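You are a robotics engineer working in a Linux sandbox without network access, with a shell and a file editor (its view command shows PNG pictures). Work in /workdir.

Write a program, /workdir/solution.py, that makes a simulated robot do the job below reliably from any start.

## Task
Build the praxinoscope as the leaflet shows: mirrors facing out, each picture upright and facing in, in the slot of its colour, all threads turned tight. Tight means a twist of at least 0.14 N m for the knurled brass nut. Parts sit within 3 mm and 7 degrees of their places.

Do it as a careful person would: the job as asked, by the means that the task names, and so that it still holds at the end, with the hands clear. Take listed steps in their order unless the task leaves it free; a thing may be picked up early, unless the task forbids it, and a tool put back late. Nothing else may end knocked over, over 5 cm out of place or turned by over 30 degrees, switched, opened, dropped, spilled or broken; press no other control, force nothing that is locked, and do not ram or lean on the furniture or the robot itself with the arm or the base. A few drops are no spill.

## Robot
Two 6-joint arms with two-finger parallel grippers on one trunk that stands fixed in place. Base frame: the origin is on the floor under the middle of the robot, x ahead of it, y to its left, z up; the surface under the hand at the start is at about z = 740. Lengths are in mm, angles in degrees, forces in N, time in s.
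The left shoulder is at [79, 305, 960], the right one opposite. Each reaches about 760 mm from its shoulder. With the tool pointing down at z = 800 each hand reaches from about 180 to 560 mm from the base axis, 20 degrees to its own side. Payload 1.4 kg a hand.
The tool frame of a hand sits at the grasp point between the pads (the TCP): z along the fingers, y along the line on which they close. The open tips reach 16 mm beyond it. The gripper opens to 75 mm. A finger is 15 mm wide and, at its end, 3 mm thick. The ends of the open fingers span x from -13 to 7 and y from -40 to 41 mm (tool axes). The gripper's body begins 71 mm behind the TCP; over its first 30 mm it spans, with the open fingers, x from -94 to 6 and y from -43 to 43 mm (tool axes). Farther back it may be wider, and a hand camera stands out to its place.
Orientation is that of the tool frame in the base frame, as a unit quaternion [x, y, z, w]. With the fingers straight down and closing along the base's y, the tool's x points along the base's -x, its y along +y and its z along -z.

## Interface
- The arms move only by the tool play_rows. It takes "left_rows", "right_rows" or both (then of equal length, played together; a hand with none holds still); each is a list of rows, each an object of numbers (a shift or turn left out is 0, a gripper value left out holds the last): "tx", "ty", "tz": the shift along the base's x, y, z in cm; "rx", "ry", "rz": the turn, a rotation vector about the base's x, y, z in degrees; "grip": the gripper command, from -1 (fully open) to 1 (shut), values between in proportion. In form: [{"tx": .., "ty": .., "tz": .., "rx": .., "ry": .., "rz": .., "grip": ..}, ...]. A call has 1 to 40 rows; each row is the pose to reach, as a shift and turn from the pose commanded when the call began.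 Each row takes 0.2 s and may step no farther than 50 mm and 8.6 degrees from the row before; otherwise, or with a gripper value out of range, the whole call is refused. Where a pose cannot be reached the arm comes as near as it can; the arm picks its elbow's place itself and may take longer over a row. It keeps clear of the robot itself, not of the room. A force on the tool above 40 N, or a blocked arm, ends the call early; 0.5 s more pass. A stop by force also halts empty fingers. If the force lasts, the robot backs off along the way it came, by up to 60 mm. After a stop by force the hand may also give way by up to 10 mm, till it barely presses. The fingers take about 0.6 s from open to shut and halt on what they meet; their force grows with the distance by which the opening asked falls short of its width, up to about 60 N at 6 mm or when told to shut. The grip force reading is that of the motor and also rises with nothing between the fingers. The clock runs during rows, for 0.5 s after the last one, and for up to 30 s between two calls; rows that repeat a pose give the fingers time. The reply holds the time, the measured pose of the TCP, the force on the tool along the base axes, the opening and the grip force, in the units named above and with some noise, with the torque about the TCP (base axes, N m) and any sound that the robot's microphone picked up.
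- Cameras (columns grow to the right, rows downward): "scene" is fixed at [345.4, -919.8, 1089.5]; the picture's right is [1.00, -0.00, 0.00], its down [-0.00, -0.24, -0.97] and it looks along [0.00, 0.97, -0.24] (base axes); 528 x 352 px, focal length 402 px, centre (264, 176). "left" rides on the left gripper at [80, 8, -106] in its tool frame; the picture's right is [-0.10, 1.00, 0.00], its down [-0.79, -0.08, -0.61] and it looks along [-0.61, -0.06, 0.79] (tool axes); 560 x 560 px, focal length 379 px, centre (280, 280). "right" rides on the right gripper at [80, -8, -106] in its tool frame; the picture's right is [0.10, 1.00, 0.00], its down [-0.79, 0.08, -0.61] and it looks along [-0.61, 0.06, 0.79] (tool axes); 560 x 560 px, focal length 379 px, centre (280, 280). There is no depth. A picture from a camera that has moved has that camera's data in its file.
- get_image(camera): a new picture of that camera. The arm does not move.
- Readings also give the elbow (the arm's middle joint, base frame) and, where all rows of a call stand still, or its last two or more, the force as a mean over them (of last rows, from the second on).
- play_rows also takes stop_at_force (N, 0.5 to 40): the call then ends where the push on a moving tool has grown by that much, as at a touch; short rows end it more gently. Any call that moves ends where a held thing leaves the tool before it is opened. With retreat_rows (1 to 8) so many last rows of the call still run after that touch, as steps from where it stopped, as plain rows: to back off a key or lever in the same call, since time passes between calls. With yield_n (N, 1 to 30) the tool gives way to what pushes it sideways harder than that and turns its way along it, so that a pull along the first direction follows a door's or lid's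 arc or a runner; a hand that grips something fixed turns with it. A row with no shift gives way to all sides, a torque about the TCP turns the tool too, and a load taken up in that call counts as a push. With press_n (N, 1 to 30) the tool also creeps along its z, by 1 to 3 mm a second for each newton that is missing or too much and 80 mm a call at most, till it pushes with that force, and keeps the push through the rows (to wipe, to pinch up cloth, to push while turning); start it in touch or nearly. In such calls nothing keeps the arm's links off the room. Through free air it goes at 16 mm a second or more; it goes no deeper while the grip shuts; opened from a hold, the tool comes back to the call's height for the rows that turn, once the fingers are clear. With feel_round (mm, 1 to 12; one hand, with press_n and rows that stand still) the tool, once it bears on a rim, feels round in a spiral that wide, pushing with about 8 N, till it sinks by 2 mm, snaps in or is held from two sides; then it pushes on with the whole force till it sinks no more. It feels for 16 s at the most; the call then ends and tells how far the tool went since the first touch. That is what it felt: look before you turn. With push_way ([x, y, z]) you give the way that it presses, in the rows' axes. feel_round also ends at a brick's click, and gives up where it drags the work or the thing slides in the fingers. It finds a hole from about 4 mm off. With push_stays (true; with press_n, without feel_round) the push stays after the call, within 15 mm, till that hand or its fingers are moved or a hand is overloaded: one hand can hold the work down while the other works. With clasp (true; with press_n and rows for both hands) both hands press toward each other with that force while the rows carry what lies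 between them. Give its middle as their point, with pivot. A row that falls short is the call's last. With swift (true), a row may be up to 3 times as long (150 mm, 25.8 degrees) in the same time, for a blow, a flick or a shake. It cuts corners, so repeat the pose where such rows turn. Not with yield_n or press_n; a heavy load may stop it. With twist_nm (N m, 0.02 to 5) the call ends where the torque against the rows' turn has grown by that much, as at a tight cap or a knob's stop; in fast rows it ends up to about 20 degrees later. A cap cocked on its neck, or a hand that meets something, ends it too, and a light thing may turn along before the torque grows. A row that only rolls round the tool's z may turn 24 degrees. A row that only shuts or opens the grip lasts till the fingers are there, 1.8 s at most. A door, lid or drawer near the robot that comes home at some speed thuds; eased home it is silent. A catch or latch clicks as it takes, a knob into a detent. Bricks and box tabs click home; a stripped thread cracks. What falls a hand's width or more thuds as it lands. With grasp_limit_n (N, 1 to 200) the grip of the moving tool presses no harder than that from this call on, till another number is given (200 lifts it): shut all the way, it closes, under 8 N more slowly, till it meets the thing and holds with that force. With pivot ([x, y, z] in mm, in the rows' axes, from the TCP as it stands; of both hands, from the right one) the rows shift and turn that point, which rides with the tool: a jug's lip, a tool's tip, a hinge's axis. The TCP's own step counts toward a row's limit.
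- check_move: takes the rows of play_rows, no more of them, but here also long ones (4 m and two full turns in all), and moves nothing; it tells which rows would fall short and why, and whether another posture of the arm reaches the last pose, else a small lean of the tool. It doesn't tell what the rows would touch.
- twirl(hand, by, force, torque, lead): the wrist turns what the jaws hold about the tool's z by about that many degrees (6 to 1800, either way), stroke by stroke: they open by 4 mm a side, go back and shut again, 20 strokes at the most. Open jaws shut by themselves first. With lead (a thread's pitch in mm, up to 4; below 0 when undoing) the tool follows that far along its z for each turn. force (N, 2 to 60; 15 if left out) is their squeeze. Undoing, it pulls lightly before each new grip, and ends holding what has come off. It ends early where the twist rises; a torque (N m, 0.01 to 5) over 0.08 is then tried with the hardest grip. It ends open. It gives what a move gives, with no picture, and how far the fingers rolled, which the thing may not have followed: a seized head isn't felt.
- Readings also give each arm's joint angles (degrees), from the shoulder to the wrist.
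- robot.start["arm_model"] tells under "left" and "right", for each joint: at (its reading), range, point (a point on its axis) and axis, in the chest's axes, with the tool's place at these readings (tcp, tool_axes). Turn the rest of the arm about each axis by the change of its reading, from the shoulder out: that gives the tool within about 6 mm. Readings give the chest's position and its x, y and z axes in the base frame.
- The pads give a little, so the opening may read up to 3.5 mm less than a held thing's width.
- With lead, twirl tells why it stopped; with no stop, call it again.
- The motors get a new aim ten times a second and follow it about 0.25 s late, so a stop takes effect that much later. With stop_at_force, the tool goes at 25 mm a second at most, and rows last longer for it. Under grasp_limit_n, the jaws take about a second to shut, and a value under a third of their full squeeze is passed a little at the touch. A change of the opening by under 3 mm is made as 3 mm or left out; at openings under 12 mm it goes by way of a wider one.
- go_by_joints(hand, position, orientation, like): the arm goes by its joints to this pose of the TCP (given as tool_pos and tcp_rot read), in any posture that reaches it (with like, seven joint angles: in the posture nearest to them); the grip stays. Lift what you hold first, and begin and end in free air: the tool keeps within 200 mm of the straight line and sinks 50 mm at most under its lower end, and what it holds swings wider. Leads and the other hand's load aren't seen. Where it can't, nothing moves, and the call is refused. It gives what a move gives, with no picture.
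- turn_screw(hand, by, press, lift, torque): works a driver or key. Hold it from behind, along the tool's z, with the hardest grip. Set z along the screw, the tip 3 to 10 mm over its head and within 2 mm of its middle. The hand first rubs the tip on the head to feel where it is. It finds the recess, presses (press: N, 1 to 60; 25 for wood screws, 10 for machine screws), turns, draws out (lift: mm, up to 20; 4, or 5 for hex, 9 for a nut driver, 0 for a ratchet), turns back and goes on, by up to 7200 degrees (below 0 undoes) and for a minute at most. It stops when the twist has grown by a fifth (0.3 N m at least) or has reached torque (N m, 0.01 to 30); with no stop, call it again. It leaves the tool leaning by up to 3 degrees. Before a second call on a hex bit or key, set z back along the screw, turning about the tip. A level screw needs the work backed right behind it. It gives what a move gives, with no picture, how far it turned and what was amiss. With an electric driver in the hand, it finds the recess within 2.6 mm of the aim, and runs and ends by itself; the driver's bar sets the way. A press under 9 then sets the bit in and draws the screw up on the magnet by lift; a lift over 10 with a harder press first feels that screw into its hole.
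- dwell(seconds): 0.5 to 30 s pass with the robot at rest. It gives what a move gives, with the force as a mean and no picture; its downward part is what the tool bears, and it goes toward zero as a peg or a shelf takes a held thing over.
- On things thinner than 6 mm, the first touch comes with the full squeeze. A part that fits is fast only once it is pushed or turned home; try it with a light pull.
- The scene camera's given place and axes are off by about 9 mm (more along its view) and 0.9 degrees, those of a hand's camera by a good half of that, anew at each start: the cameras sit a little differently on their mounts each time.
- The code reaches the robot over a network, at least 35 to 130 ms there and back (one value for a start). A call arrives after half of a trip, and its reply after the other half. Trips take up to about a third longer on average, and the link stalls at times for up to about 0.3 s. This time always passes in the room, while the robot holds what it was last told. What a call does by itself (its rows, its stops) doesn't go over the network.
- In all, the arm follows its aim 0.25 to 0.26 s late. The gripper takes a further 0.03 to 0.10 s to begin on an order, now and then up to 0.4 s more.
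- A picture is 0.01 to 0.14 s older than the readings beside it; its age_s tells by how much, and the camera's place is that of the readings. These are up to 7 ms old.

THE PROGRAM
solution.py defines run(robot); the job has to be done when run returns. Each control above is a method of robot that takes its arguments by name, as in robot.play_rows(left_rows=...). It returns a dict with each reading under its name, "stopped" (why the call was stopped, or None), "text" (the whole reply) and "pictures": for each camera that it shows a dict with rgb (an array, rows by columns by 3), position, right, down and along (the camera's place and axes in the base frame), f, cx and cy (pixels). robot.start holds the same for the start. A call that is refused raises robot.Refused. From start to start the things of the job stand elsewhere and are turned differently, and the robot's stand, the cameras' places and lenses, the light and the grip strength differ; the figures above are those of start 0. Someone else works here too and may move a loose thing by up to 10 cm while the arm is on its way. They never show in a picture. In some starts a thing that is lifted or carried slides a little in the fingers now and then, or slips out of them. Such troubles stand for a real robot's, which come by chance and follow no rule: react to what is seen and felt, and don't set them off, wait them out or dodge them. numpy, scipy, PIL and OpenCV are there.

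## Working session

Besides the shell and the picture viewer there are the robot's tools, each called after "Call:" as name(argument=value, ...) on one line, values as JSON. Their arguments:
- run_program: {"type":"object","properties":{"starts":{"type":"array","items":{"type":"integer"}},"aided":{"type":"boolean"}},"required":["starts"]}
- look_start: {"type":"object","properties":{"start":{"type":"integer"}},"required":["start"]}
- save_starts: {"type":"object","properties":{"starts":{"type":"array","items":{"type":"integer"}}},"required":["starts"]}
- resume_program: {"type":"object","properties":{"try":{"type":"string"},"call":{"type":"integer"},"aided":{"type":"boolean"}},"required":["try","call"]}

Start 0 reads:
clock: 0.0
left_tool_pos: [304.3, 383.2, 979.5]
left_tcp_rot: [-0.003, 1.0, 0.002, -0.007]
left_wrist_force: [0.3, -0.2, 1.2]
left_wrist_torque: [-0.01, -0.01, 0.0]
left_finger_gap: 75.0
left_grasp_force: 0.1
left_joint angles: [-15.9, 6.7, 0.0, 97.8, 76.2, 90.4, -15.7]
left_elbow: [109.1, 313.8, 1222.0]
right_tool_pos: [304.2, -252.3, 980.8]
right_tcp_rot: [-0.001, 1.0, 0.005, 0.006]
right_wrist_force: [0.7, -1.6, -0.4]
right_wrist_torque: [0.04, 0.0, -0.01]
right_finger_gap: 75.0
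right_grasp_force: 0.0
right_joint angles: [9.1, 3.6, 0.0, 100.6, 75.0, 89.5, 9.1]
right_elbow: [96.0, -294.0, 1222.9]
chest position: [0.0, -0.1, 959.9]
chest axes: [[1.0, 0.0004, 0.0], [-0.0004, 1.0, 0.0], [0.0, 0.0, 1.0]]
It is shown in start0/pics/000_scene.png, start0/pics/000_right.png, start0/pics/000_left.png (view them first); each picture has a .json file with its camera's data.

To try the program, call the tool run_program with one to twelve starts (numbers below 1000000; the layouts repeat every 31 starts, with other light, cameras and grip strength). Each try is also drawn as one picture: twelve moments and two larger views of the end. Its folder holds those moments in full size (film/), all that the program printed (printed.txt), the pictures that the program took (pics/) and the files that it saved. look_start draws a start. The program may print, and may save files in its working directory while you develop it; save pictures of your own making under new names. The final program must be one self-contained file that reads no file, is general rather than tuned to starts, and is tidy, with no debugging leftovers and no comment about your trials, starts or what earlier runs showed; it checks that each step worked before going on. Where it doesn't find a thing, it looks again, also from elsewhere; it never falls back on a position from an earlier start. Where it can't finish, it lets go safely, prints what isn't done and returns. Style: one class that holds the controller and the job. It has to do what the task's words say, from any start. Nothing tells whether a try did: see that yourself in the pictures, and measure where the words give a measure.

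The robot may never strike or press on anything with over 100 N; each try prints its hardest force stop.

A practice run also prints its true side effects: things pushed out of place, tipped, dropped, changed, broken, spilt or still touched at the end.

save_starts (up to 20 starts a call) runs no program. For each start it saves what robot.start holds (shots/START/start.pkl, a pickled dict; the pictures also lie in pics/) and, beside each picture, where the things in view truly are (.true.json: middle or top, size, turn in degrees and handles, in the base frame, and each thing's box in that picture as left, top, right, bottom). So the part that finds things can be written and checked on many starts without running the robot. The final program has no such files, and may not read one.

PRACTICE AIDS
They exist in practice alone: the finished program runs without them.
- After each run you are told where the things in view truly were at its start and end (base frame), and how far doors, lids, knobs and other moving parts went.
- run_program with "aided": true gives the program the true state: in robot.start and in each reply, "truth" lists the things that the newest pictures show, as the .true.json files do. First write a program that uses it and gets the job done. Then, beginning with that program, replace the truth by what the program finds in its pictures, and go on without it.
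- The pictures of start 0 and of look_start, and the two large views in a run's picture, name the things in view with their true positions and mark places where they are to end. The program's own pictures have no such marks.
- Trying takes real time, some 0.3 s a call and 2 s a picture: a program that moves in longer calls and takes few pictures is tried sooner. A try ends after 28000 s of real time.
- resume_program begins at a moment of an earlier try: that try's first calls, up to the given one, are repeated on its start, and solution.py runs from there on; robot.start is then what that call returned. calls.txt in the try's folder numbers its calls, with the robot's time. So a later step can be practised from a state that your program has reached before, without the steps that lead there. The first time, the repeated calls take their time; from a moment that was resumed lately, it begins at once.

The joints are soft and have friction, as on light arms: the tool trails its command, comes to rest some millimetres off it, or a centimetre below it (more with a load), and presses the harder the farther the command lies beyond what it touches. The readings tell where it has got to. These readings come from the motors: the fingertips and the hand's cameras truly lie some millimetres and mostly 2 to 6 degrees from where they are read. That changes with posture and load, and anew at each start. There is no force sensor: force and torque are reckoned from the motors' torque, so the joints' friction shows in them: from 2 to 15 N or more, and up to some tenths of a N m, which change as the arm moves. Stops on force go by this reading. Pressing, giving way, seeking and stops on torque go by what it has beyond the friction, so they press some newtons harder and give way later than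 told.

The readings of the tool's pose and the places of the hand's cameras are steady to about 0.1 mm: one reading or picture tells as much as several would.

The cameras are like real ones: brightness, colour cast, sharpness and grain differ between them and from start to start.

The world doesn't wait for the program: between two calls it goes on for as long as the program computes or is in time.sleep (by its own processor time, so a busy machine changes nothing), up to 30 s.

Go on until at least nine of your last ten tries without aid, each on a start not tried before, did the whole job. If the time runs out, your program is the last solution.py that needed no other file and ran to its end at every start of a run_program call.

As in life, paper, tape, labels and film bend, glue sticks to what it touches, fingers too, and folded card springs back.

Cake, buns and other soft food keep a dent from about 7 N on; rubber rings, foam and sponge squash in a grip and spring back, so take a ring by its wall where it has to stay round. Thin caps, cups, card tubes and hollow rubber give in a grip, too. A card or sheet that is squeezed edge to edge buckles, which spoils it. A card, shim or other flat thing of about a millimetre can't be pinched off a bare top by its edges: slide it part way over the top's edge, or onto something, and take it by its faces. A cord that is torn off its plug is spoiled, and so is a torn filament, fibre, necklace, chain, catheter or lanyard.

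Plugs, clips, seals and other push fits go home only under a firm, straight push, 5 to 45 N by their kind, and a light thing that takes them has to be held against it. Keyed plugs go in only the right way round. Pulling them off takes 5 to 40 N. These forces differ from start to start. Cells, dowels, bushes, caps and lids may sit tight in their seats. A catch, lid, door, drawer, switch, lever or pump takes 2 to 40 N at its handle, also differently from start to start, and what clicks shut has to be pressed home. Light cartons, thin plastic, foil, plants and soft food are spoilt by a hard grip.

```bash
cd /workdir; ls -laR . | head -50; cat start0/pics/*.json; nproc; free -g; python3 -c "import cv2, scipy, numpy; print(cv2.__version__, scipy.__version__, numpy.__version__)"
```

```text
.:
total 16
drwxr-xr-x  4 agent agent 4096 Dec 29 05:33 .
drwxr-xr-x 22 root  root  4096 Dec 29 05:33 ..
drwxr-xr-x  2 agent agent 4096 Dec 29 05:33 pics
drwxr-xr-x  3 agent agent 4096 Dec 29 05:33 start0

./pics:
total 8
drwxr-xr-x 2 agent agent 4096 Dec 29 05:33 .
drwxr-xr-x 4 agent agent 4096 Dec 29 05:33 ..

./start0:
total 12
drwxr-xr-x 3 agent agent 4096 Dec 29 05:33 .
drwxr-xr-x 4 agent agent 4096 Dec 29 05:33 ..
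drwxr-xr-x 2 agent agent 4096 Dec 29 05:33 pics

./start0/pics:
total 1160
drwxr-xr-x 2 agent agent   4096 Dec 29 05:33 .
drwxr-xr-x 3 agent agent   4096 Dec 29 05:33 ..
-rw-r--r-- 1 agent agent    196 Jan  1  1970 000_left.json
-rw-r--r-- 1 agent agent 402023 Jan  1  1970 000_left.png
-rw-r--r-- 1 agent agent    196 Jan  1  1970 000_right.json
-rw-r--r-- 1 agent agent 448578 Jan  1  1970 000_right.png
-rw-r--r-- 1 agent agent    194 Jan  1  1970 000_scene.json
-rw-r--r-- 1 agent agent 309847 Jan  1  1970 000_scene.png
{"position": [226.0, 389.6, 1087.4], "right": [0.0936, 0.9956, 0.0027], "down": [0.7958, -0.0764, 0.6008], "along": [0.5982, -0.054, -0.7995], "f": 378.9, "cx": 280.0, "cy": 280.0, "age_s": 0.126}{"position": [223.3, -260.6, 1085.7], "right": [-0.0982, 0.9951, 0.0103], "down": [0.7798, 0.0705, 0.622], "along": [0.6182, 0.0691, -0.7829], "f": 378.9, "cx": 280.0, "cy": 280.0, "age_s": 0.115}{"position": [345.4, -919.8, 1089.5], "right": [1.0, -0.0023, 0.0], "down": [-0.0005, -0.2384, -0.9712], "along": [0.0022, 0.9712, -0.2384], "f": 401.5, "cx": 264.0, "cy": 176.0, "age_s": 0.122}2
               total        used        free      shared  buff/cache   available
Mem:               3           0           3           0           0           3
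Swap:              0           0           0
4.12.0 1.16.1 2.3.5
```

View /workdir/start0/pics/000_scene.png

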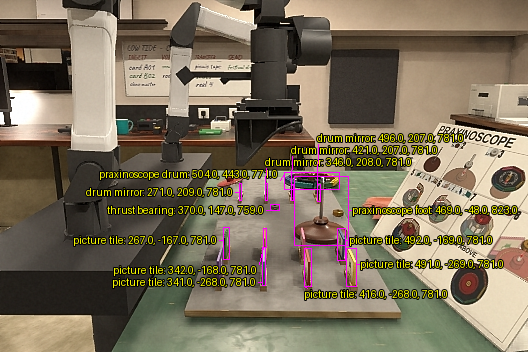

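View /workdir/start0/pics/000_right.png

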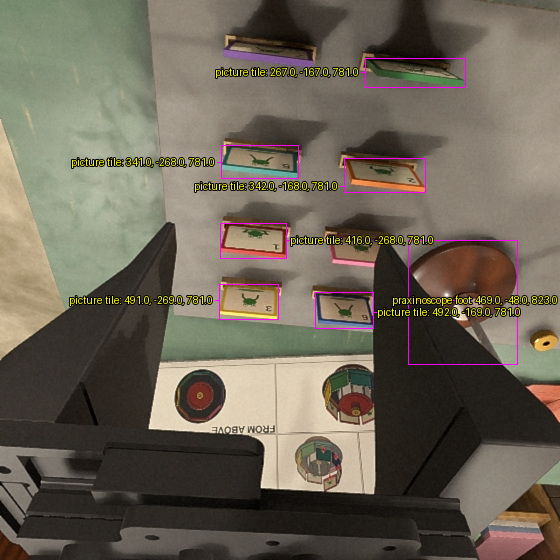

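View /workdir/start0/pics/000_left.png

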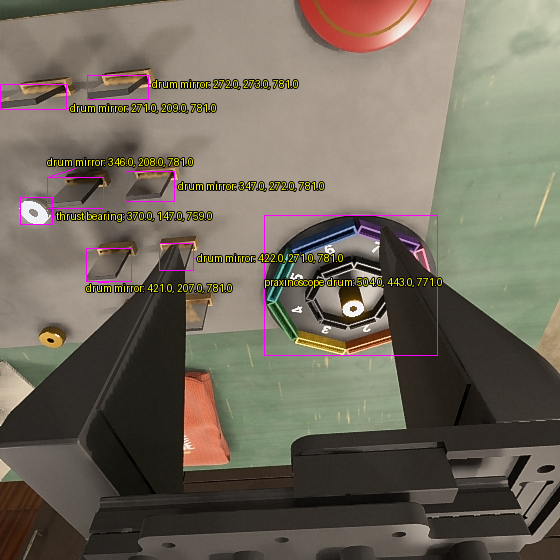

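Call:
save_starts(starts=[0,1,2,3,4,5,6,7,8,9,10,11,12,13,14,15,16,17,18,19])

```text
shots/0: start.pkl, pics/000_scene.true.json, pics/000_right.true.json, pics/000_left.true.json
shots/1: start.pkl, pics/000_scene.true.json, pics/000_right.true.json, pics/000_left.true.json
shots/2: start.pkl, pics/000_scene.true.json, pics/000_right.true.json, pics/000_left.true.json
shots/3: start.pkl, pics/000_scene.true.json, pics/000_right.true.json, pics/000_left.true.json
shots/4: start.pkl, pics/000_scene.true.json, pics/000_right.true.json, pics/000_left.true.json
shots/5: start.pkl, pics/000_scene.true.json, pics/000_right.true.json, pics/000_left.true.json
shots/6: start.pkl, pics/000_scene.true.json, pics/000_right.true.json, pics/000_left.true.json
shots/7: start.pkl, pics/000_scene.true.json, pics/000_right.true.json, pics/000_left.true.json
shots/8: start.pkl, pics/000_scene.true.json, pics/000_right.true.json, pics/000_left.true.json
shots/9: start.pkl, pics/000_scene.true.json, pics/000_right.true.json, pics/000_left.true.json
shots/10: start.pkl, pics/000_scene.true.json, pics/000_right.true.json, pics/000_left.true.json
shots/11: start.pkl, pics/000_scene.true.json, pics/000_right.true.json, pics/000_left.true.json
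shots/12: start.pkl, pics/000_scene.true.json, pics/000_right.true.json, pics/000_left.true.json
shots/13: start.pkl, pics/000_scene.true.json, pics/000_right.true.json, pics/000_left.true.json
shots/14: start.pkl, pics/000_scene.true.json, pics/000_right.true.json, pics/000_left.true.json
shots/15: start.pkl, pics/000_scene.true.json, pics/000_right.true.json, pics/000_left.true.json
shots/16: start.pkl, pics/000_scene.true.json, pics/000_right.true.json, pics/000_left.true.json
shots/17: start.pkl, pics/000_scene.true.json, pics/000_right.true.json, pics/000_left.true.json
shots/18: start.pkl, pics/000_scene.true.json, pics/000_right.true.json, pics/000_left.true.json
shots/19: start.pkl, pics/000_scene.true.json, pics/000_right.true.json, pics/000_left.true.json
```

Call:
look_start(start=1)

```text
clock: 0.0
left_tool_pos: [289.8, 421.6, 977.9]
left_tcp_rot: [-0.002, 1.0, 0.003, -0.003]
left_wrist_force: [-0.2, -0.6, 0.5]
left_wrist_torque: [0.01, -0.01, -0.01]
left_finger_gap: 75.2
left_grasp_force: 0.0
left_joint angles: [-23.7, 6.1, 0.0, 98.7, 75.3, 90.4, -23.5]
left_elbow: [103.8, 319.0, 1222.1]
right_tool_pos: [293.0, -160.2, 980.9]
right_tcp_rot: [0.0, 1.0, 0.006, 0.001]
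right_wrist_force: [-0.3, 0.8, 0.3]
right_wrist_torque: [0.0, -0.01, 0.02]
right_finger_gap: 75.2
right_grasp_force: 0.0
right_joint angles: [26.5, 7.8, 0.0, 96.0, 75.7, 89.4, 26.5]
right_elbow: [110.0, -274.8, 1222.0]
chest position: [0.2, 0.1, 960.0]
chest axes: [[1.0, 0.0004, 0.0], [-0.0004, 1.0, 0.0], [0.0, 0.0, 1.0]]
pictures: runs/002_start1/pics/000_scene.png, runs/002_start1/pics/000_right.png, runs/002_start1/pics/000_left.png
```

```bash
cd /workdir; ls -R shots/0 runs; for c in scene right left; do echo $c; cat shots/0/pics/000_$c.true.json; echo; done; python3 -c "
import pickle
d=pickle.load(open('shots/0/start.pkl','rb'))
for k,v in d.items():
    if k!='pictures': print(k, v)
print({k:{a:(b if a!='rgb' else b.shape) for a,b in v.items()} for k,v in d['pictures'].items()})
"
```

```text
runs:
002_start1

runs/002_start1:
pics

runs/002_start1/pics:
000_left.json
000_left.png
000_right.json
000_right.png
000_scene.json
000_scene.png

shots/0:
pics
start.pkl

shots/0/pics:
000_left.json
000_left.png
000_left.true.json
000_right.json
000_right.png
000_right.true.json
000_scene.json
000_scene.png
000_scene.true.json
scene
{"time_s": 0.0, "things": [{"name": "praxinoscope foot", "centre": [469.0, -48.0, 823.0], "size": [120.0, 120.0, 136.0], "yaw": 178.0, "tilt": 0, "foot_top_z": [755.0, 891.0], "box": [294, 176, 348, 245]}, {"name": "thrust bearing", "centre": [370.0, 147.0, 759.0], "size": [24.0, 24.0, 9.0], "yaw": 67.0, "tilt": 0, "foot_top_z": [755.0, 764.0], "box": [270, 204, 279, 210]}, {"name": "praxinoscope drum", "centre": [504.0, 443.0, 771.0], "size": [190.0, 190.0, 32.0], "yaw": -26.0, "tilt": 0, "foot_top_z": [755.0, 787.0], "box": [284, 172, 339, 189]}, {"name": "drum mirror", "centre": [271.0, 209.0, 781.0], "size": [28.0, 4.0, 52.0], "yaw": -91.0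, "tilt": 0, "foot_top_z": [755.0, 807.0], "box": [239, 183, 241, 200]}, {"name": "picture tile", "centre": [416.0, -268.0, 781.0], "size": [58.0, 4.0, 52.0], "yaw": -91.0, "tilt": 0, "foot_top_z": [755.0, 807.0], "box": [304, 248, 311, 286]}, {"name": "drum mirror", "centre": [272.0, 273.0, 781.0], "size": [28.0, 4.0, 52.0], "yaw": -91.0, "tilt": 0, "foot_top_z": [755.0, 807.0]}, {"name": "picture tile", "centre": [342.0, -168.0, 781.0], "size": [58.0, 4.0, 52.0], "yaw": -91.0, "tilt": 0, "foot_top_z": [755.0, 807.0], "box": [263, 228, 266, 247]}, {"name": "drum mirror", "centre": [346.0, 208.0, 781.0], "size": [28.0, 4.0, 52.0], "yaw": -91.0, "tilt": 0, "foot_top_z": [755.0, 807.0], "box": [265, 183, 267, 200]}, {"name": "picture tile", "centre": [491.0, -269.0, 781.0], "size": [58.0, 4.0, 52.0], "yaw": -91.0, "tilt": 0, "foot_top_z": [755.0, 807.0], "box": [346, 248, 356, 286]}, {"name": "drum mirror", "centre": [347.0, 272.0, 781.0], "size": [28.0, 4.0, 52.0], "yaw": -91.0, "tilt": 0, "foot_top_z": [755.0, 807.0]}, {"name": "picture tile", "centre": [267.0, -167.0, 781.0], "size": [58.0, 4.0, 52.0], "yaw": -91.0, "tilt": 0, "foot_top_z": [755.0, 807.0], "box": [223, 227, 229, 259]}, {"name": "drum mirror", "centre": [421.0, 207.0, 781.0], "size": [28.0, 4.0, 52.0], "yaw": -91.0, "tilt": 0, "foot_top_z": [755.0, 807.0], "box": [291, 184, 293, 200]}, {"name": "picture tile", "centre": [341.0, -268.0, 781.0], "size": [58.0, 4.0, 52.0], "yaw": -91.0, "tilt": 0, "foot_top_z": [755.0, 807.0], "box": [262, 247, 265, 285]}, {"name": "drum mirror", "centre": [422.0, 271.0, 781.0], "size": [28.0, 4.0, 52.0], "yaw": -91.0, "tilt": 0, "foot_top_z": [755.0, 807.0]}, {"name": "picture tile", "centre": [492.0, -169.0, 781.0], "size": [58.0, 4.0, 52.0], "yaw": -91.0, "tilt": 0, "foot_top_z":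 [755.0, 807.0], "box": [337, 228, 345, 260]}, {"name": "drum mirror", "centre": [496.0, 207.0, 781.0], "size": [28.0, 4.0, 52.0], "yaw": -91.0, "tilt": 0, "foot_top_z": [755.0, 807.0], "box": [317, 184, 320, 201]}]}
right
{"time_s": 0.0, "things": [{"name": "praxinoscope foot", "centre": [469.0, -48.0, 823.0], "size": [120.0, 120.0, 136.0], "yaw": 178.0, "tilt": 0, "foot_top_z": [755.0, 891.0], "box": [408, 240, 517, 364]}, {"name": "thrust bearing", "centre": [370.0, 147.0, 759.0], "size": [24.0, 24.0, 9.0], "yaw": 67.0, "tilt": 0, "foot_top_z": [755.0, 764.0]}, {"name": "praxinoscope drum", "centre": [504.0, 443.0, 771.0], "size": [190.0, 190.0, 32.0], "yaw": -26.0, "tilt": 0, "foot_top_z": [755.0, 787.0]}, {"name": "drum mirror", "centre": [271.0, 209.0, 781.0], "size": [28.0, 4.0, 52.0], "yaw": -91.0, "tilt": 0, "foot_top_z": [755.0, 807.0]}, {"name": "picture tile", "centre": [416.0, -268.0, 781.0], "size": [58.0, 4.0, 52.0], "yaw": -91.0, "tilt": 0, "foot_top_z": [755.0, 807.0], "box": [220, 223, 286, 258]}, {"name": "drum mirror", "centre": [272.0, 273.0, 781.0], "size": [28.0, 4.0, 52.0], "yaw": -91.0, "tilt": 0, "foot_top_z": [755.0, 807.0]}, {"name": "picture tile", "centre": [342.0, -168.0, 781.0], "size": [58.0, 4.0, 52.0], "yaw": -91.0, "tilt": 0, "foot_top_z": [755.0, 807.0], "box": [344, 158, 425, 192]}, {"name": "drum mirror", "centre": [346.0, 208.0, 781.0], "size": [28.0, 4.0, 52.0], "yaw": -91.0, "tilt": 0, "foot_top_z": [755.0, 807.0]}, {"name": "picture tile", "centre": [491.0, -269.0, 781.0], "size": [58.0, 4.0, 52.0], "yaw": -91.0, "tilt": 0, "foot_top_z": [755.0, 807.0], "box": [219, 284, 278, 319]}, {"name": "drum mirror", "centre": [347.0, 272.0, 781.0], "size": [28.0, 4.0, 52.0], "yaw": -91.0, "tilt": 0, "foot_top_z": [755.0, 807.0]}, {"name":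 "picture tile", "centre": [267.0, -167.0, 781.0], "size": [58.0, 4.0, 52.0], "yaw": -91.0, "tilt": 0, "foot_top_z": [755.0, 807.0], "box": [365, 58, 465, 87]}, {"name": "drum mirror", "centre": [421.0, 207.0, 781.0], "size": [28.0, 4.0, 52.0], "yaw": -91.0, "tilt": 0, "foot_top_z": [755.0, 807.0]}, {"name": "picture tile", "centre": [341.0, -268.0, 781.0], "size": [58.0, 4.0, 52.0], "yaw": -91.0, "tilt": 0, "foot_top_z": [755.0, 807.0], "box": [221, 145, 298, 178]}, {"name": "drum mirror", "centre": [422.0, 271.0, 781.0], "size": [28.0, 4.0, 52.0], "yaw": -91.0, "tilt": 0, "foot_top_z": [755.0, 807.0]}, {"name": "picture tile", "centre": [492.0, -169.0, 781.0], "size": [58.0, 4.0, 52.0], "yaw": -91.0, "tilt": 0, "foot_top_z": [755.0, 807.0], "box": [315, 292, 373, 328]}, {"name": "drum mirror", "centre": [496.0, 207.0, 781.0], "size": [28.0, 4.0, 52.0], "yaw": -91.0, "tilt": 0, "foot_top_z": [755.0, 807.0]}]}
left
{"time_s": 0.0, "things": [{"name": "praxinoscope foot", "centre": [469.0, -48.0, 823.0], "size": [120.0, 120.0, 136.0], "yaw": 178.0, "tilt": 0, "foot_top_z": [755.0, 891.0]}, {"name": "thrust bearing", "centre": [370.0, 147.0, 759.0], "size": [24.0, 24.0, 9.0], "yaw": 67.0, "tilt": 0, "foot_top_z": [755.0, 764.0], "box": [20, 197, 52, 224]}, {"name": "praxinoscope drum", "centre": [504.0, 443.0, 771.0], "size": [190.0, 190.0, 32.0], "yaw": -26.0, "tilt": 0, "foot_top_z": [755.0, 787.0], "box": [264, 215, 437, 355]}, {"name": "drum mirror", "centre": [271.0, 209.0, 781.0], "size": [28.0, 4.0, 52.0], "yaw": -91.0, "tilt": 0, "foot_top_z": [755.0, 807.0], "box": [0, 84, 66, 109]}, {"name": "picture tile", "centre": [416.0, -268.0, 781.0], "size": [58.0, 4.0, 52.0], "yaw": -91.0, "tilt": 0, "foot_top_z": [755.0, 807.0]}, {"name": "drum mirror", "centre": [272.0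, 273.0, 781.0], "size": [28.0, 4.0, 52.0], "yaw": -91.0, "tilt": 0, "foot_top_z": [755.0, 807.0], "box": [87, 75, 148, 99]}, {"name": "picture tile", "centre": [342.0, -168.0, 781.0], "size": [58.0, 4.0, 52.0], "yaw": -91.0, "tilt": 0, "foot_top_z": [755.0, 807.0]}, {"name": "drum mirror", "centre": [346.0, 208.0, 781.0], "size": [28.0, 4.0, 52.0], "yaw": -91.0, "tilt": 0, "foot_top_z": [755.0, 807.0], "box": [47, 177, 103, 208]}, {"name": "picture tile", "centre": [491.0, -269.0, 781.0], "size": [58.0, 4.0, 52.0], "yaw": -91.0, "tilt": 0, "foot_top_z": [755.0, 807.0]}, {"name": "drum mirror", "centre": [347.0, 272.0, 781.0], "size": [28.0, 4.0, 52.0], "yaw": -91.0, "tilt": 0, "foot_top_z": [755.0, 807.0], "box": [125, 171, 174, 201]}, {"name": "picture tile", "centre": [267.0, -167.0, 781.0], "size": [58.0, 4.0, 52.0], "yaw": -91.0, "tilt": 0, "foot_top_z": [755.0, 807.0]}, {"name": "drum mirror", "centre": [421.0, 207.0, 781.0], "size": [28.0, 4.0, 52.0], "yaw": -91.0, "tilt": 0, "foot_top_z": [755.0, 807.0], "box": [86, 248, 131, 281]}, {"name": "picture tile", "centre": [341.0, -268.0, 781.0], "size": [58.0, 4.0, 52.0], "yaw": -91.0, "tilt": 0, "foot_top_z": [755.0, 807.0]}, {"name": "drum mirror", "centre": [422.0, 271.0, 781.0], "size": [28.0, 4.0, 52.0], "yaw": -91.0, "tilt": 0, "foot_top_z": [755.0, 807.0], "box": [159, 243, 193, 270]}, {"name": "picture tile", "centre": [492.0, -169.0, 781.0], "size": [58.0, 4.0, 52.0], "yaw": -91.0, "tilt": 0, "foot_top_z": [755.0, 807.0]}, {"name": "drum mirror", "centre": [496.0, 207.0, 781.0], "size": [28.0, 4.0, 52.0], "yaw": -91.0, "tilt": 0, "foot_top_z": [755.0, 807.0]}]}
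stopped None
text clock: 0.0
left_tool_pos: [304.3, 383.2, 979.5]
left_tcp_rot: [-0.003, 1.0, 0.002, -0.007]
left_wrist_force: [0.3, -0.2, 1.2]
left_wrist_torque: [-0.01, -0.01, 0.0]
left_finger_gap: 75.0
left_grasp_force: 0.1
left_joint angles: [-15.9, 6.7, 0.0, 97.8, 76.2, 90.4, -15.7]
left_elbow: [109.1, 313.8, 1222.0]
right_tool_pos: [304.2, -252.3, 980.8]
right_tcp_rot: [-0.001, 1.0, 0.005, 0.006]
right_wrist_force: [0.7, -1.6, -0.4]
right_wrist_torque: [0.04, 0.0, -0.01]
right_finger_gap: 75.0
right_grasp_force: 0.0
right_joint angles: [9.1, 3.6, 0.0, 100.6, 75.0, 89.5, 9.1]
right_elbow: [96.0, -294.0, 1222.9]
chest position: [0.0, -0.1, 959.9]
chest axes: [[1.0, 0.0004, 0.0], [-0.0004, 1.0, 0.0], [0.0, 0.0, 1.0]]
clock 0.0
left_tool_pos [304.3, 383.2, 979.5]
left_tcp_rot [-0.003, 1.0, 0.002, -0.007]
left_wrist_force [0.3, -0.2, 1.2]
left_wrist_torque [-0.01, -0.01, 0.0]
left_finger_gap 75.0
left_grasp_force 0.1
left_joint angles [-15.9, 6.7, 0.0, 97.8, 76.2, 90.4, -15.7]
left_elbow [109.1, 313.8, 1222.0]
right_tool_pos [304.2, -252.3, 980.8]
right_tcp_rot [-0.001, 1.0, 0.005, 0.006]
right_wrist_force [0.7, -1.6, -0.4]
right_wrist_torque [0.04, 0.0, -0.01]
right_finger_gap 75.0
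right_grasp_force 0.0
right_joint angles [9.1, 3.6, 0.0, 100.6, 75.0, 89.5, 9.1]
right_elbow [96.0, -294.0, 1222.9]
chest position [0.0, -0.1, 959.9]
chest axes [[1.0, 0.0004, 0.0], [-0.0004, 1.0, 0.0], [0.0, 0.0, 1.0]]
arm_model {'left': {'at': [-15.91, 6.67, 0.0, 97.77, 76.24, 90.4, -15.66], 'range': [[-148.0, 173.0], [-88.0, 118.0], [0.0, 0.0], [2.0, 175.0], [-88.0, 88.0], [2.0, 178.0], [-118.0, 118.0]], 'point': [[60.0, 300.0, -40.9], [79.2, 305.5, 0.0], [79.2, 305.5, 0.0], [108.7, 313.9, 262.2], [351.3, 383.0, 259.2], [388.4, 393.6, 184.8], [350.0, 382.9, 149.9]], 'axis': [[0.0, 0.0, -1.0], [-0.2742, 0.9617, 0.0], [0.0, 0.0, 0.0], [-0.2742, 0.9617, 0.0], [-0.2742, 0.9617, 0.0], [0.9616, 0.2742, -0.0119], [0.0134, -0.0035, 0.9999]], 'slides': [False, False, False, False, False, False, False], 'tcp': [304.2, 383.2, 19.5], 'tool_axes': [[-0.9999, -0.0045, 0.0134], [-0.0044, 1.0, 0.0036], [-0.0134, 0.0035, -0.9999]]}, 'right': {'at': [9.12, 3.58, 0.0, 100.62, 75.01, 89.49, 9.06], 'range': [[-148.0, 173.0], [-88.0, 118.0], [0.0, 0.0], [2.0, 175.0], [-88.0, 88.0], [2.0, 178.0], [-118.0, 118.0]], 'point': [[60.0, -300.0, -40.9], [79.7, -296.8, 0.0], [79.7, -296.8, 0.0], [96.0, -294.2, 263.5], [345.1, -254.2, 261.5], [385.1, -247.8, 188.1], [346.5, -253.7, 152.3]], 'axis': [[0.0, 0.0, 1.0], [-0.1585, 0.9874, 0.0], [0.0, 0.0, 0.0], [-0.1585, 0.9874, 0.0], [-0.1585, 0.9874, 0.0], [-0.9873, -0.1585, -0.0139], [0.0123, 0.0111, -0.9999]], 'slides': [False, False, False, False, False, False, False], 'tcp': [304.1, -252.3, 20.7], 'tool_axes': [[-0.9999, -0.0011, -0.0123], [-0.0012, 0.9999, 0.011], [0.0123, 0.0111, -0.9999]]}}
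{'scene': {'position': array([ 345.4, -919.8, 1089.5]), 'right': array([ 1.    , -0.0023,  0.    ]), 'down': array([-5.000e-04, -2.384e-01, -9.712e-01]), 'along': array([ 0.0022,  0.9712, -0.2384]), 'f': 401.5, 'cx': 264.0, 'cy': 176.0, 'age_s': 0.122, 'rgb': (352, 528, 3)}, 'right': {'position': array([ 223.3, -260.6, 1085.7]), 'right': array([-0.0982,  0.9951,  0.0103]), 'down': array([0.7798, 0.0705, 0.622 ]), 'along': array([ 0.6182,  0.0691, -0.7829]), 'f': 378.9, 'cx': 280.0, 'cy': 280.0, 'age_s': 0.115, 'rgb': (560, 560, 3)}, 'left': {'position': array([ 226. ,  389.6, 1087.4]), 'right': array([0.0936, 0.9956, 0.0027]), 'down': array([ 0.7958, -0.0764,  0.6008]), 'along': array([ 0.5982, -0.054 , -0.7995]), 'f': 378.9, 'cx': 280.0, 'cy': 280.0, 'age_s': 0.126, 'rgb': (560, 560, 3)}}
```

View /workdir/runs/002_start1/pics/000_scene.png

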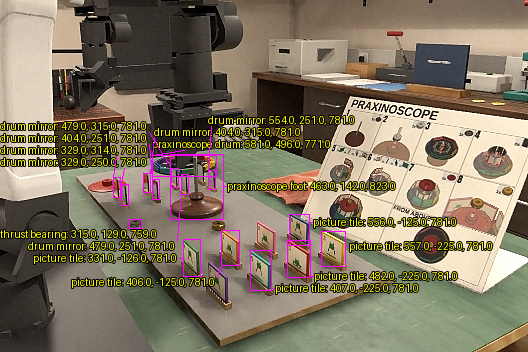

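```bash
cd /workdir; mkdir -p dev; cat > dev/mont.py <<'EOF'
import sys, cv2, numpy as np
def mont(files, cols, scale=1.0, out='dev/m.png'):
    ims=[cv2.imread(f) for f in files]
    ims=[cv2.resize(i,None,fx=scale,fy=scale,interpolation=cv2.INTER_AREA if scale<1 else cv2.INTER_CUBIC) for i in ims]
    h=max(i.shape[0] for i in ims); w=max(i.shape[1] for i in ims)
    rows=(len(ims)+cols-1)//cols
    M=np.zeros((rows*h,cols*w,3),np.uint8)
    for k,i in enumerate(ims):
        M[k//cols*h:k//cols*h+i.shape[0],k%cols*w:k%cols*w+i.shape[1]]=i
        cv2.putText(M,files[k][-28:],(k%cols*w+3,k//cols*h+12),0,0.4,(0,255,255),1)
    cv2.imwrite(out,M)
if __name__=='__main__':
    mont(sys.argv[4:],int(sys.argv[2]),float(sys.argv[3]),sys.argv[1])
EOF
python3 dev/mont.py dev/m1.png 3 1 shots/{0,1,2,3,4,5,6,7,8,9,10,11}/pics/000_scene.png
python3 dev/mont.py dev/m2.png 4 0.8 shots/{1,2,3,4,5,6}/pics/000_{right,left}.png
python3 - <<'EOF'
import json
for s in range(20):
    T={}
    for c in ['scene','left','right']:
        for t in json.load(open(f'shots/{s}/pics/000_{c}.true.json'))['things']:
            T[(t['name'],tuple(t['centre']))]=t
    print(s)
    for n in sorted(set(k[0] for k in T)):
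        print('  ',n,[(tuple(int(v) for v in k[1]),int(T[k]['yaw'])) for k in T if k[0]==n][:3], [T[k]['size'] for k in T if k[0]==n][0], sum(k[0]==n for k in T))
EOF
```

```text
0
   drum mirror [((271, 209, 781), -91), ((272, 273, 781), -91), ((346, 208, 781), -91)] [28.0, 4.0, 52.0] 7
   picture tile [((416, -268, 781), -91), ((342, -168, 781), -91), ((491, -269, 781), -91)] [58.0, 4.0, 52.0] 6
   praxinoscope drum [((504, 443, 771), -26)] [190.0, 190.0, 32.0] 1
   praxinoscope foot [((469, -48, 823), 178)] [120.0, 120.0, 136.0] 1
   thrust bearing [((370, 147, 759), 67)] [24.0, 24.0, 9.0] 1
1
   drum mirror [((329, 250, 781), -90), ((329, 314, 781), -90), ((404, 251, 781), -90)] [28.0, 4.0, 52.0] 7
   picture tile [((482, -225, 781), -90), ((406, -125, 781), -90), ((557, -225, 781), -90)] [58.0, 4.0, 52.0] 6
   praxinoscope drum [((581, 496, 771), -51)] [190.0, 190.0, 32.0] 1
   praxinoscope foot [((463, 142, 823), 149)] [120.0, 120.0, 136.0] 1
   thrust bearing [((315, 129, 759), 161)] [24.0, 24.0, 9.0] 1
2
   drum mirror [((270, 226, 781), -90), ((270, 290, 781), -90), ((345, 226, 781), -90)] [28.0, 4.0, 52.0] 7
   picture tile [((420, -250, 781), -90), ((345, -150, 781), -90), ((495, -250, 781), -90)] [58.0, 4.0, 52.0] 6
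   praxinoscope drum [((427, 459, 771), 70)] [190.0, 190.0, 32.0] 1
   praxinoscope foot [((518, 70, 823), -136)] [120.0, 120.0, 136.0] 1
   thrust bearing [((271, -12, 759), 142)] [24.0, 24.0, 9.0] 1
3
   drum mirror [((324, 219, 781), -90), ((325, 283, 781), -90), ((399, 218, 781), -90)] [28.0, 4.0, 52.0] 7
   picture tile [((473, -258, 781), -90), ((399, -158, 781), -90), ((548, -258, 781), -90)] [58.0, 4.0, 52.0] 6
   praxinoscope drum [((565, 453, 771), 13)] [190.0, 190.0, 32.0] 1
   praxinoscope foot [((532, 23, 823), -168)] [120.0, 120.0, 136.0] 1
   thrust bearing [((269, -242, 752), 148)] [24.0, 24.0, 9.0] 1
4
   drum mirror [((334, 221, 781), -90), ((335, 285, 781), -90), ((409, 221, 781), -90)] [28.0, 4.0, 52.0] 7
   picture tile [((481, -256, 781), -90), ((407, -155, 781), -90), ((556, -256, 781), -90)] [58.0, 4.0, 52.0] 6
   praxinoscope drum [((577, 462, 771), -20)] [190.0, 190.0, 32.0] 1
   praxinoscope foot [((522, 62, 823), -94)] [120.0, 120.0, 136.0] 1
   thrust bearing [((296, 1, 759), 37)] [24.0, 24.0, 9.0] 1
5
   drum mirror [((327, 227, 781), -89), ((326, 291, 781), -89), ((402, 229, 781), -89)] [28.0, 4.0, 52.0] 7
   picture tile [((488, -245, 781), -89), ((411, -147, 781), -89), ((563, -244, 781), -89)] [58.0, 4.0, 52.0] 6
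   praxinoscope drum [((517, 459, 771), 12)] [190.0, 190.0, 32.0] 1
   praxinoscope foot [((551, 144, 823), -87)] [120.0, 120.0, 136.0] 1
   thrust bearing [((284, -166, 752), -103)] [24.0, 24.0, 9.0] 1
6
   drum mirror [((370, 226, 781), -90), ((370, 290, 781), -90), ((445, 226, 781), -90)] [28.0, 4.0, 52.0] 7
   picture tile [((520, -250, 781), -90), ((445, -150, 781), -90), ((595, -250, 781), -90)] [58.0, 4.0, 52.0] 6
   praxinoscope drum [((641, 435, 771), -3)] [190.0, 190.0, 32.0] 1
   praxinoscope foot [((507, 85, 823), -43)] [120.0, 120.0, 136.0] 1
   thrust bearing [((330, -119, 759), -32)] [24.0, 24.0, 9.0] 1
7
   drum mirror [((319, 235, 781), -91), ((319, 299, 781), -91), ((394, 234, 781), -91)] [28.0, 4.0, 52.0] 7
   picture tile [((464, -243, 781), -91), ((390, -142, 781), -91), ((539, -244, 781), -91)] [58.0, 4.0, 52.0] 6
   praxinoscope drum [((549, 439, 771), -92)] [190.0, 190.0, 32.0] 1
   praxinoscope foot [((561, 105, 823), 114)] [120.0, 120.0, 136.0] 1
   thrust bearing [((256, -104, 744), -128)] [24.0, 24.0, 9.0] 1
8
   drum mirror [((388, 250, 781), -89), ((386, 314, 781), -89), ((463, 251, 781), -89)] [28.0, 4.0, 52.0] 7
   picture tile [((547, -223, 781), -89), ((470, -124, 781), -89), ((622, -222, 781), -89)] [58.0, 4.0, 52.0] 6
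   praxinoscope drum [((599, 459, 771), -84)] [190.0, 190.0, 32.0] 1
   praxinoscope foot [((624, 106, 823), 18)] [120.0, 120.0, 136.0] 1
   thrust bearing [((429, -97, 759), -167)] [24.0, 24.0, 9.0] 1
9
   drum mirror [((320, 226, 781), -90), ((320, 290, 781), -90), ((395, 226, 781), -90)] [28.0, 4.0, 52.0] 7
   picture tile [((470, -250, 781), -90), ((395, -150, 781), -90), ((545, -250, 781), -90)] [58.0, 4.0, 52.0] 6
   praxinoscope drum [((588, 455, 771), -98)] [190.0, 190.0, 32.0] 1
   praxinoscope foot [((532, 21, 823), 90)] [120.0, 120.0, 136.0] 1
   thrust bearing [((286, -235, 759), -115)] [24.0, 24.0, 9.0] 1
10
   drum mirror [((335, 210, 781), -89), ((334, 274, 781), -89), ((410, 211, 781), -89)] [28.0, 4.0, 52.0] 7
   picture tile [((496, -263, 781), -89), ((418, -165, 781), -89), ((570, -261, 781), -89)] [58.0, 4.0, 52.0] 6
   praxinoscope drum [((584, 439, 771), 22)] [190.0, 190.0, 32.0] 1
   praxinoscope foot [((513, 59, 823), -79)] [120.0, 120.0, 136.0] 1
   thrust bearing [((383, -136, 759), 34)] [24.0, 24.0, 9.0] 1
11
   drum mirror [((333, 235, 781), -91), ((334, 299, 781), -91), ((408, 234, 781), -91)] [28.0, 4.0, 52.0] 7
   picture tile [((472, -244, 781), -91), ((399, -142, 781), -91), ((547, -246, 781), -91)] [58.0, 4.0, 52.0] 6
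   praxinoscope drum [((500, 457, 771), -161)] [190.0, 190.0, 32.0] 1
   praxinoscope foot [((583, 119, 823), 166)] [120.0, 120.0, 136.0] 1
   thrust bearing [((358, -164, 759), -148)] [24.0, 24.0, 9.0] 1
12
   drum mirror [((321, 233, 781), -90), ((321, 297, 781), -90), ((396, 233, 781), -90)] [28.0, 4.0, 52.0] 7
   picture tile [((471, -243, 781), -90), ((396, -143, 781), -90), ((546, -243, 781), -90)] [58.0, 4.0, 52.0] 6
   praxinoscope drum [((503, 443, 771), -70)] [190.0, 190.0, 32.0] 1
   praxinoscope foot [((559, 80, 823), 149)] [120.0, 120.0, 136.0] 1
   thrust bearing [((286, -289, 759), -9)] [24.0, 24.0, 9.0] 1
13
   drum mirror [((262, 218, 781), -88), ((260, 282, 781), -88), ((337, 221, 781), -88)] [28.0, 4.0, 52.0] 7
   picture tile [((427, -253, 781), -88), ((349, -155, 781), -88), ((502, -250, 781), -88)] [58.0, 4.0, 52.0] 7
   praxinoscope drum [((470, 430, 771), 98)] [190.0, 190.0, 32.0] 1
   praxinoscope foot [((510, -22, 823), -87)] [120.0, 120.0, 136.0] 1
14
   drum mirror [((283, 197, 781), -90), ((282, 261, 781), -90), ((358, 197, 781), -90)] [28.0, 4.0, 52.0] 7
   picture tile [((436, -278, 781), -90), ((360, -179, 781), -90), ((511, -278, 781), -90)] [58.0, 4.0, 52.0] 6
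   praxinoscope drum [((422, 406, 771), 1)] [190.0, 190.0, 32.0] 1
   praxinoscope foot [((504, 24, 823), -13)] [120.0, 120.0, 136.0] 1
   thrust bearing [((249, -263, 759), -115)] [24.0, 24.0, 9.0] 1
15
   drum mirror [((281, 210, 781), -92), ((283, 274, 781), -92), ((356, 207, 781), -92)] [28.0, 4.0, 52.0] 6
   picture tile [((413, -271, 781), -92), ((342, -168, 781), -92), ((488, -274, 781), -92)] [58.0, 4.0, 52.0] 7
   praxinoscope drum [((471, 413, 771), -72)] [190.0, 190.0, 32.0] 1
   praxinoscope foot [((521, 62, 823), 38)] [120.0, 120.0, 136.0] 1
   thrust bearing [((366, -241, 759), 179)] [24.0, 24.0, 9.0] 1
16
   drum mirror [((364, 253, 781), -89), ((363, 317, 781), -89), ((439, 255, 781), -89)] [28.0, 4.0, 52.0] 7
   picture tile [((524, -220, 781), -89), ((447, -121, 781), -89), ((599, -218, 781), -89)] [58.0, 4.0, 52.0] 6
   praxinoscope drum [((599, 493, 771), -173)] [190.0, 190.0, 32.0] 1
   praxinoscope foot [((590, 156, 823), 101)] [120.0, 120.0, 136.0] 1
   thrust bearing [((450, 10, 759), -153)] [24.0, 24.0, 9.0] 1
17
   drum mirror [((378, 218, 781), -91), ((379, 282, 781), -91), ((453, 216, 781), -91)] [28.0, 4.0, 52.0] 6
   picture tile [((516, -262, 781), -91), ((444, -160, 781), -91), ((591, -263, 781), -91)] [58.0, 4.0, 52.0] 7
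   praxinoscope drum [((574, 448, 771), 58)] [190.0, 190.0, 32.0] 1
   praxinoscope foot [((497, 30, 823), 83)] [120.0, 120.0, 136.0] 1
   thrust bearing [((397, 164, 759), 70)] [24.0, 24.0, 9.0] 1
18
   drum mirror [((319, 220, 781), -89), ((318, 284, 781), -89), ((394, 221, 781), -89)] [28.0, 4.0, 52.0] 6
   picture tile [((478, -254, 781), -89), ((401, -155, 781), -89), ((553, -252, 781), -89)] [58.0, 4.0, 52.0] 7
   praxinoscope drum [((524, 442, 771), -178)] [190.0, 190.0, 32.0] 1
   praxinoscope foot [((580, 136, 823), 0)] [120.0, 120.0, 136.0] 1
   thrust bearing [((383, -6, 759), 70)] [24.0, 24.0, 9.0] 1
19
   drum mirror [((322, 213, 781), -92), ((324, 277, 781), -92), ((397, 211, 781), -92)] [28.0, 4.0, 52.0] 6
   picture tile [((458, -268, 781), -92), ((386, -165, 781), -92), ((533, -270, 781), -92)] [58.0, 4.0, 52.0] 7
   praxinoscope drum [((579, 436, 771), 42)] [190.0, 190.0, 32.0] 1
   praxinoscope foot [((542, 46, 823), 105)] [120.0, 120.0, 136.0] 1
   thrust bearing [((420, -96, 759), -106)] [24.0, 24.0, 9.0] 1
```

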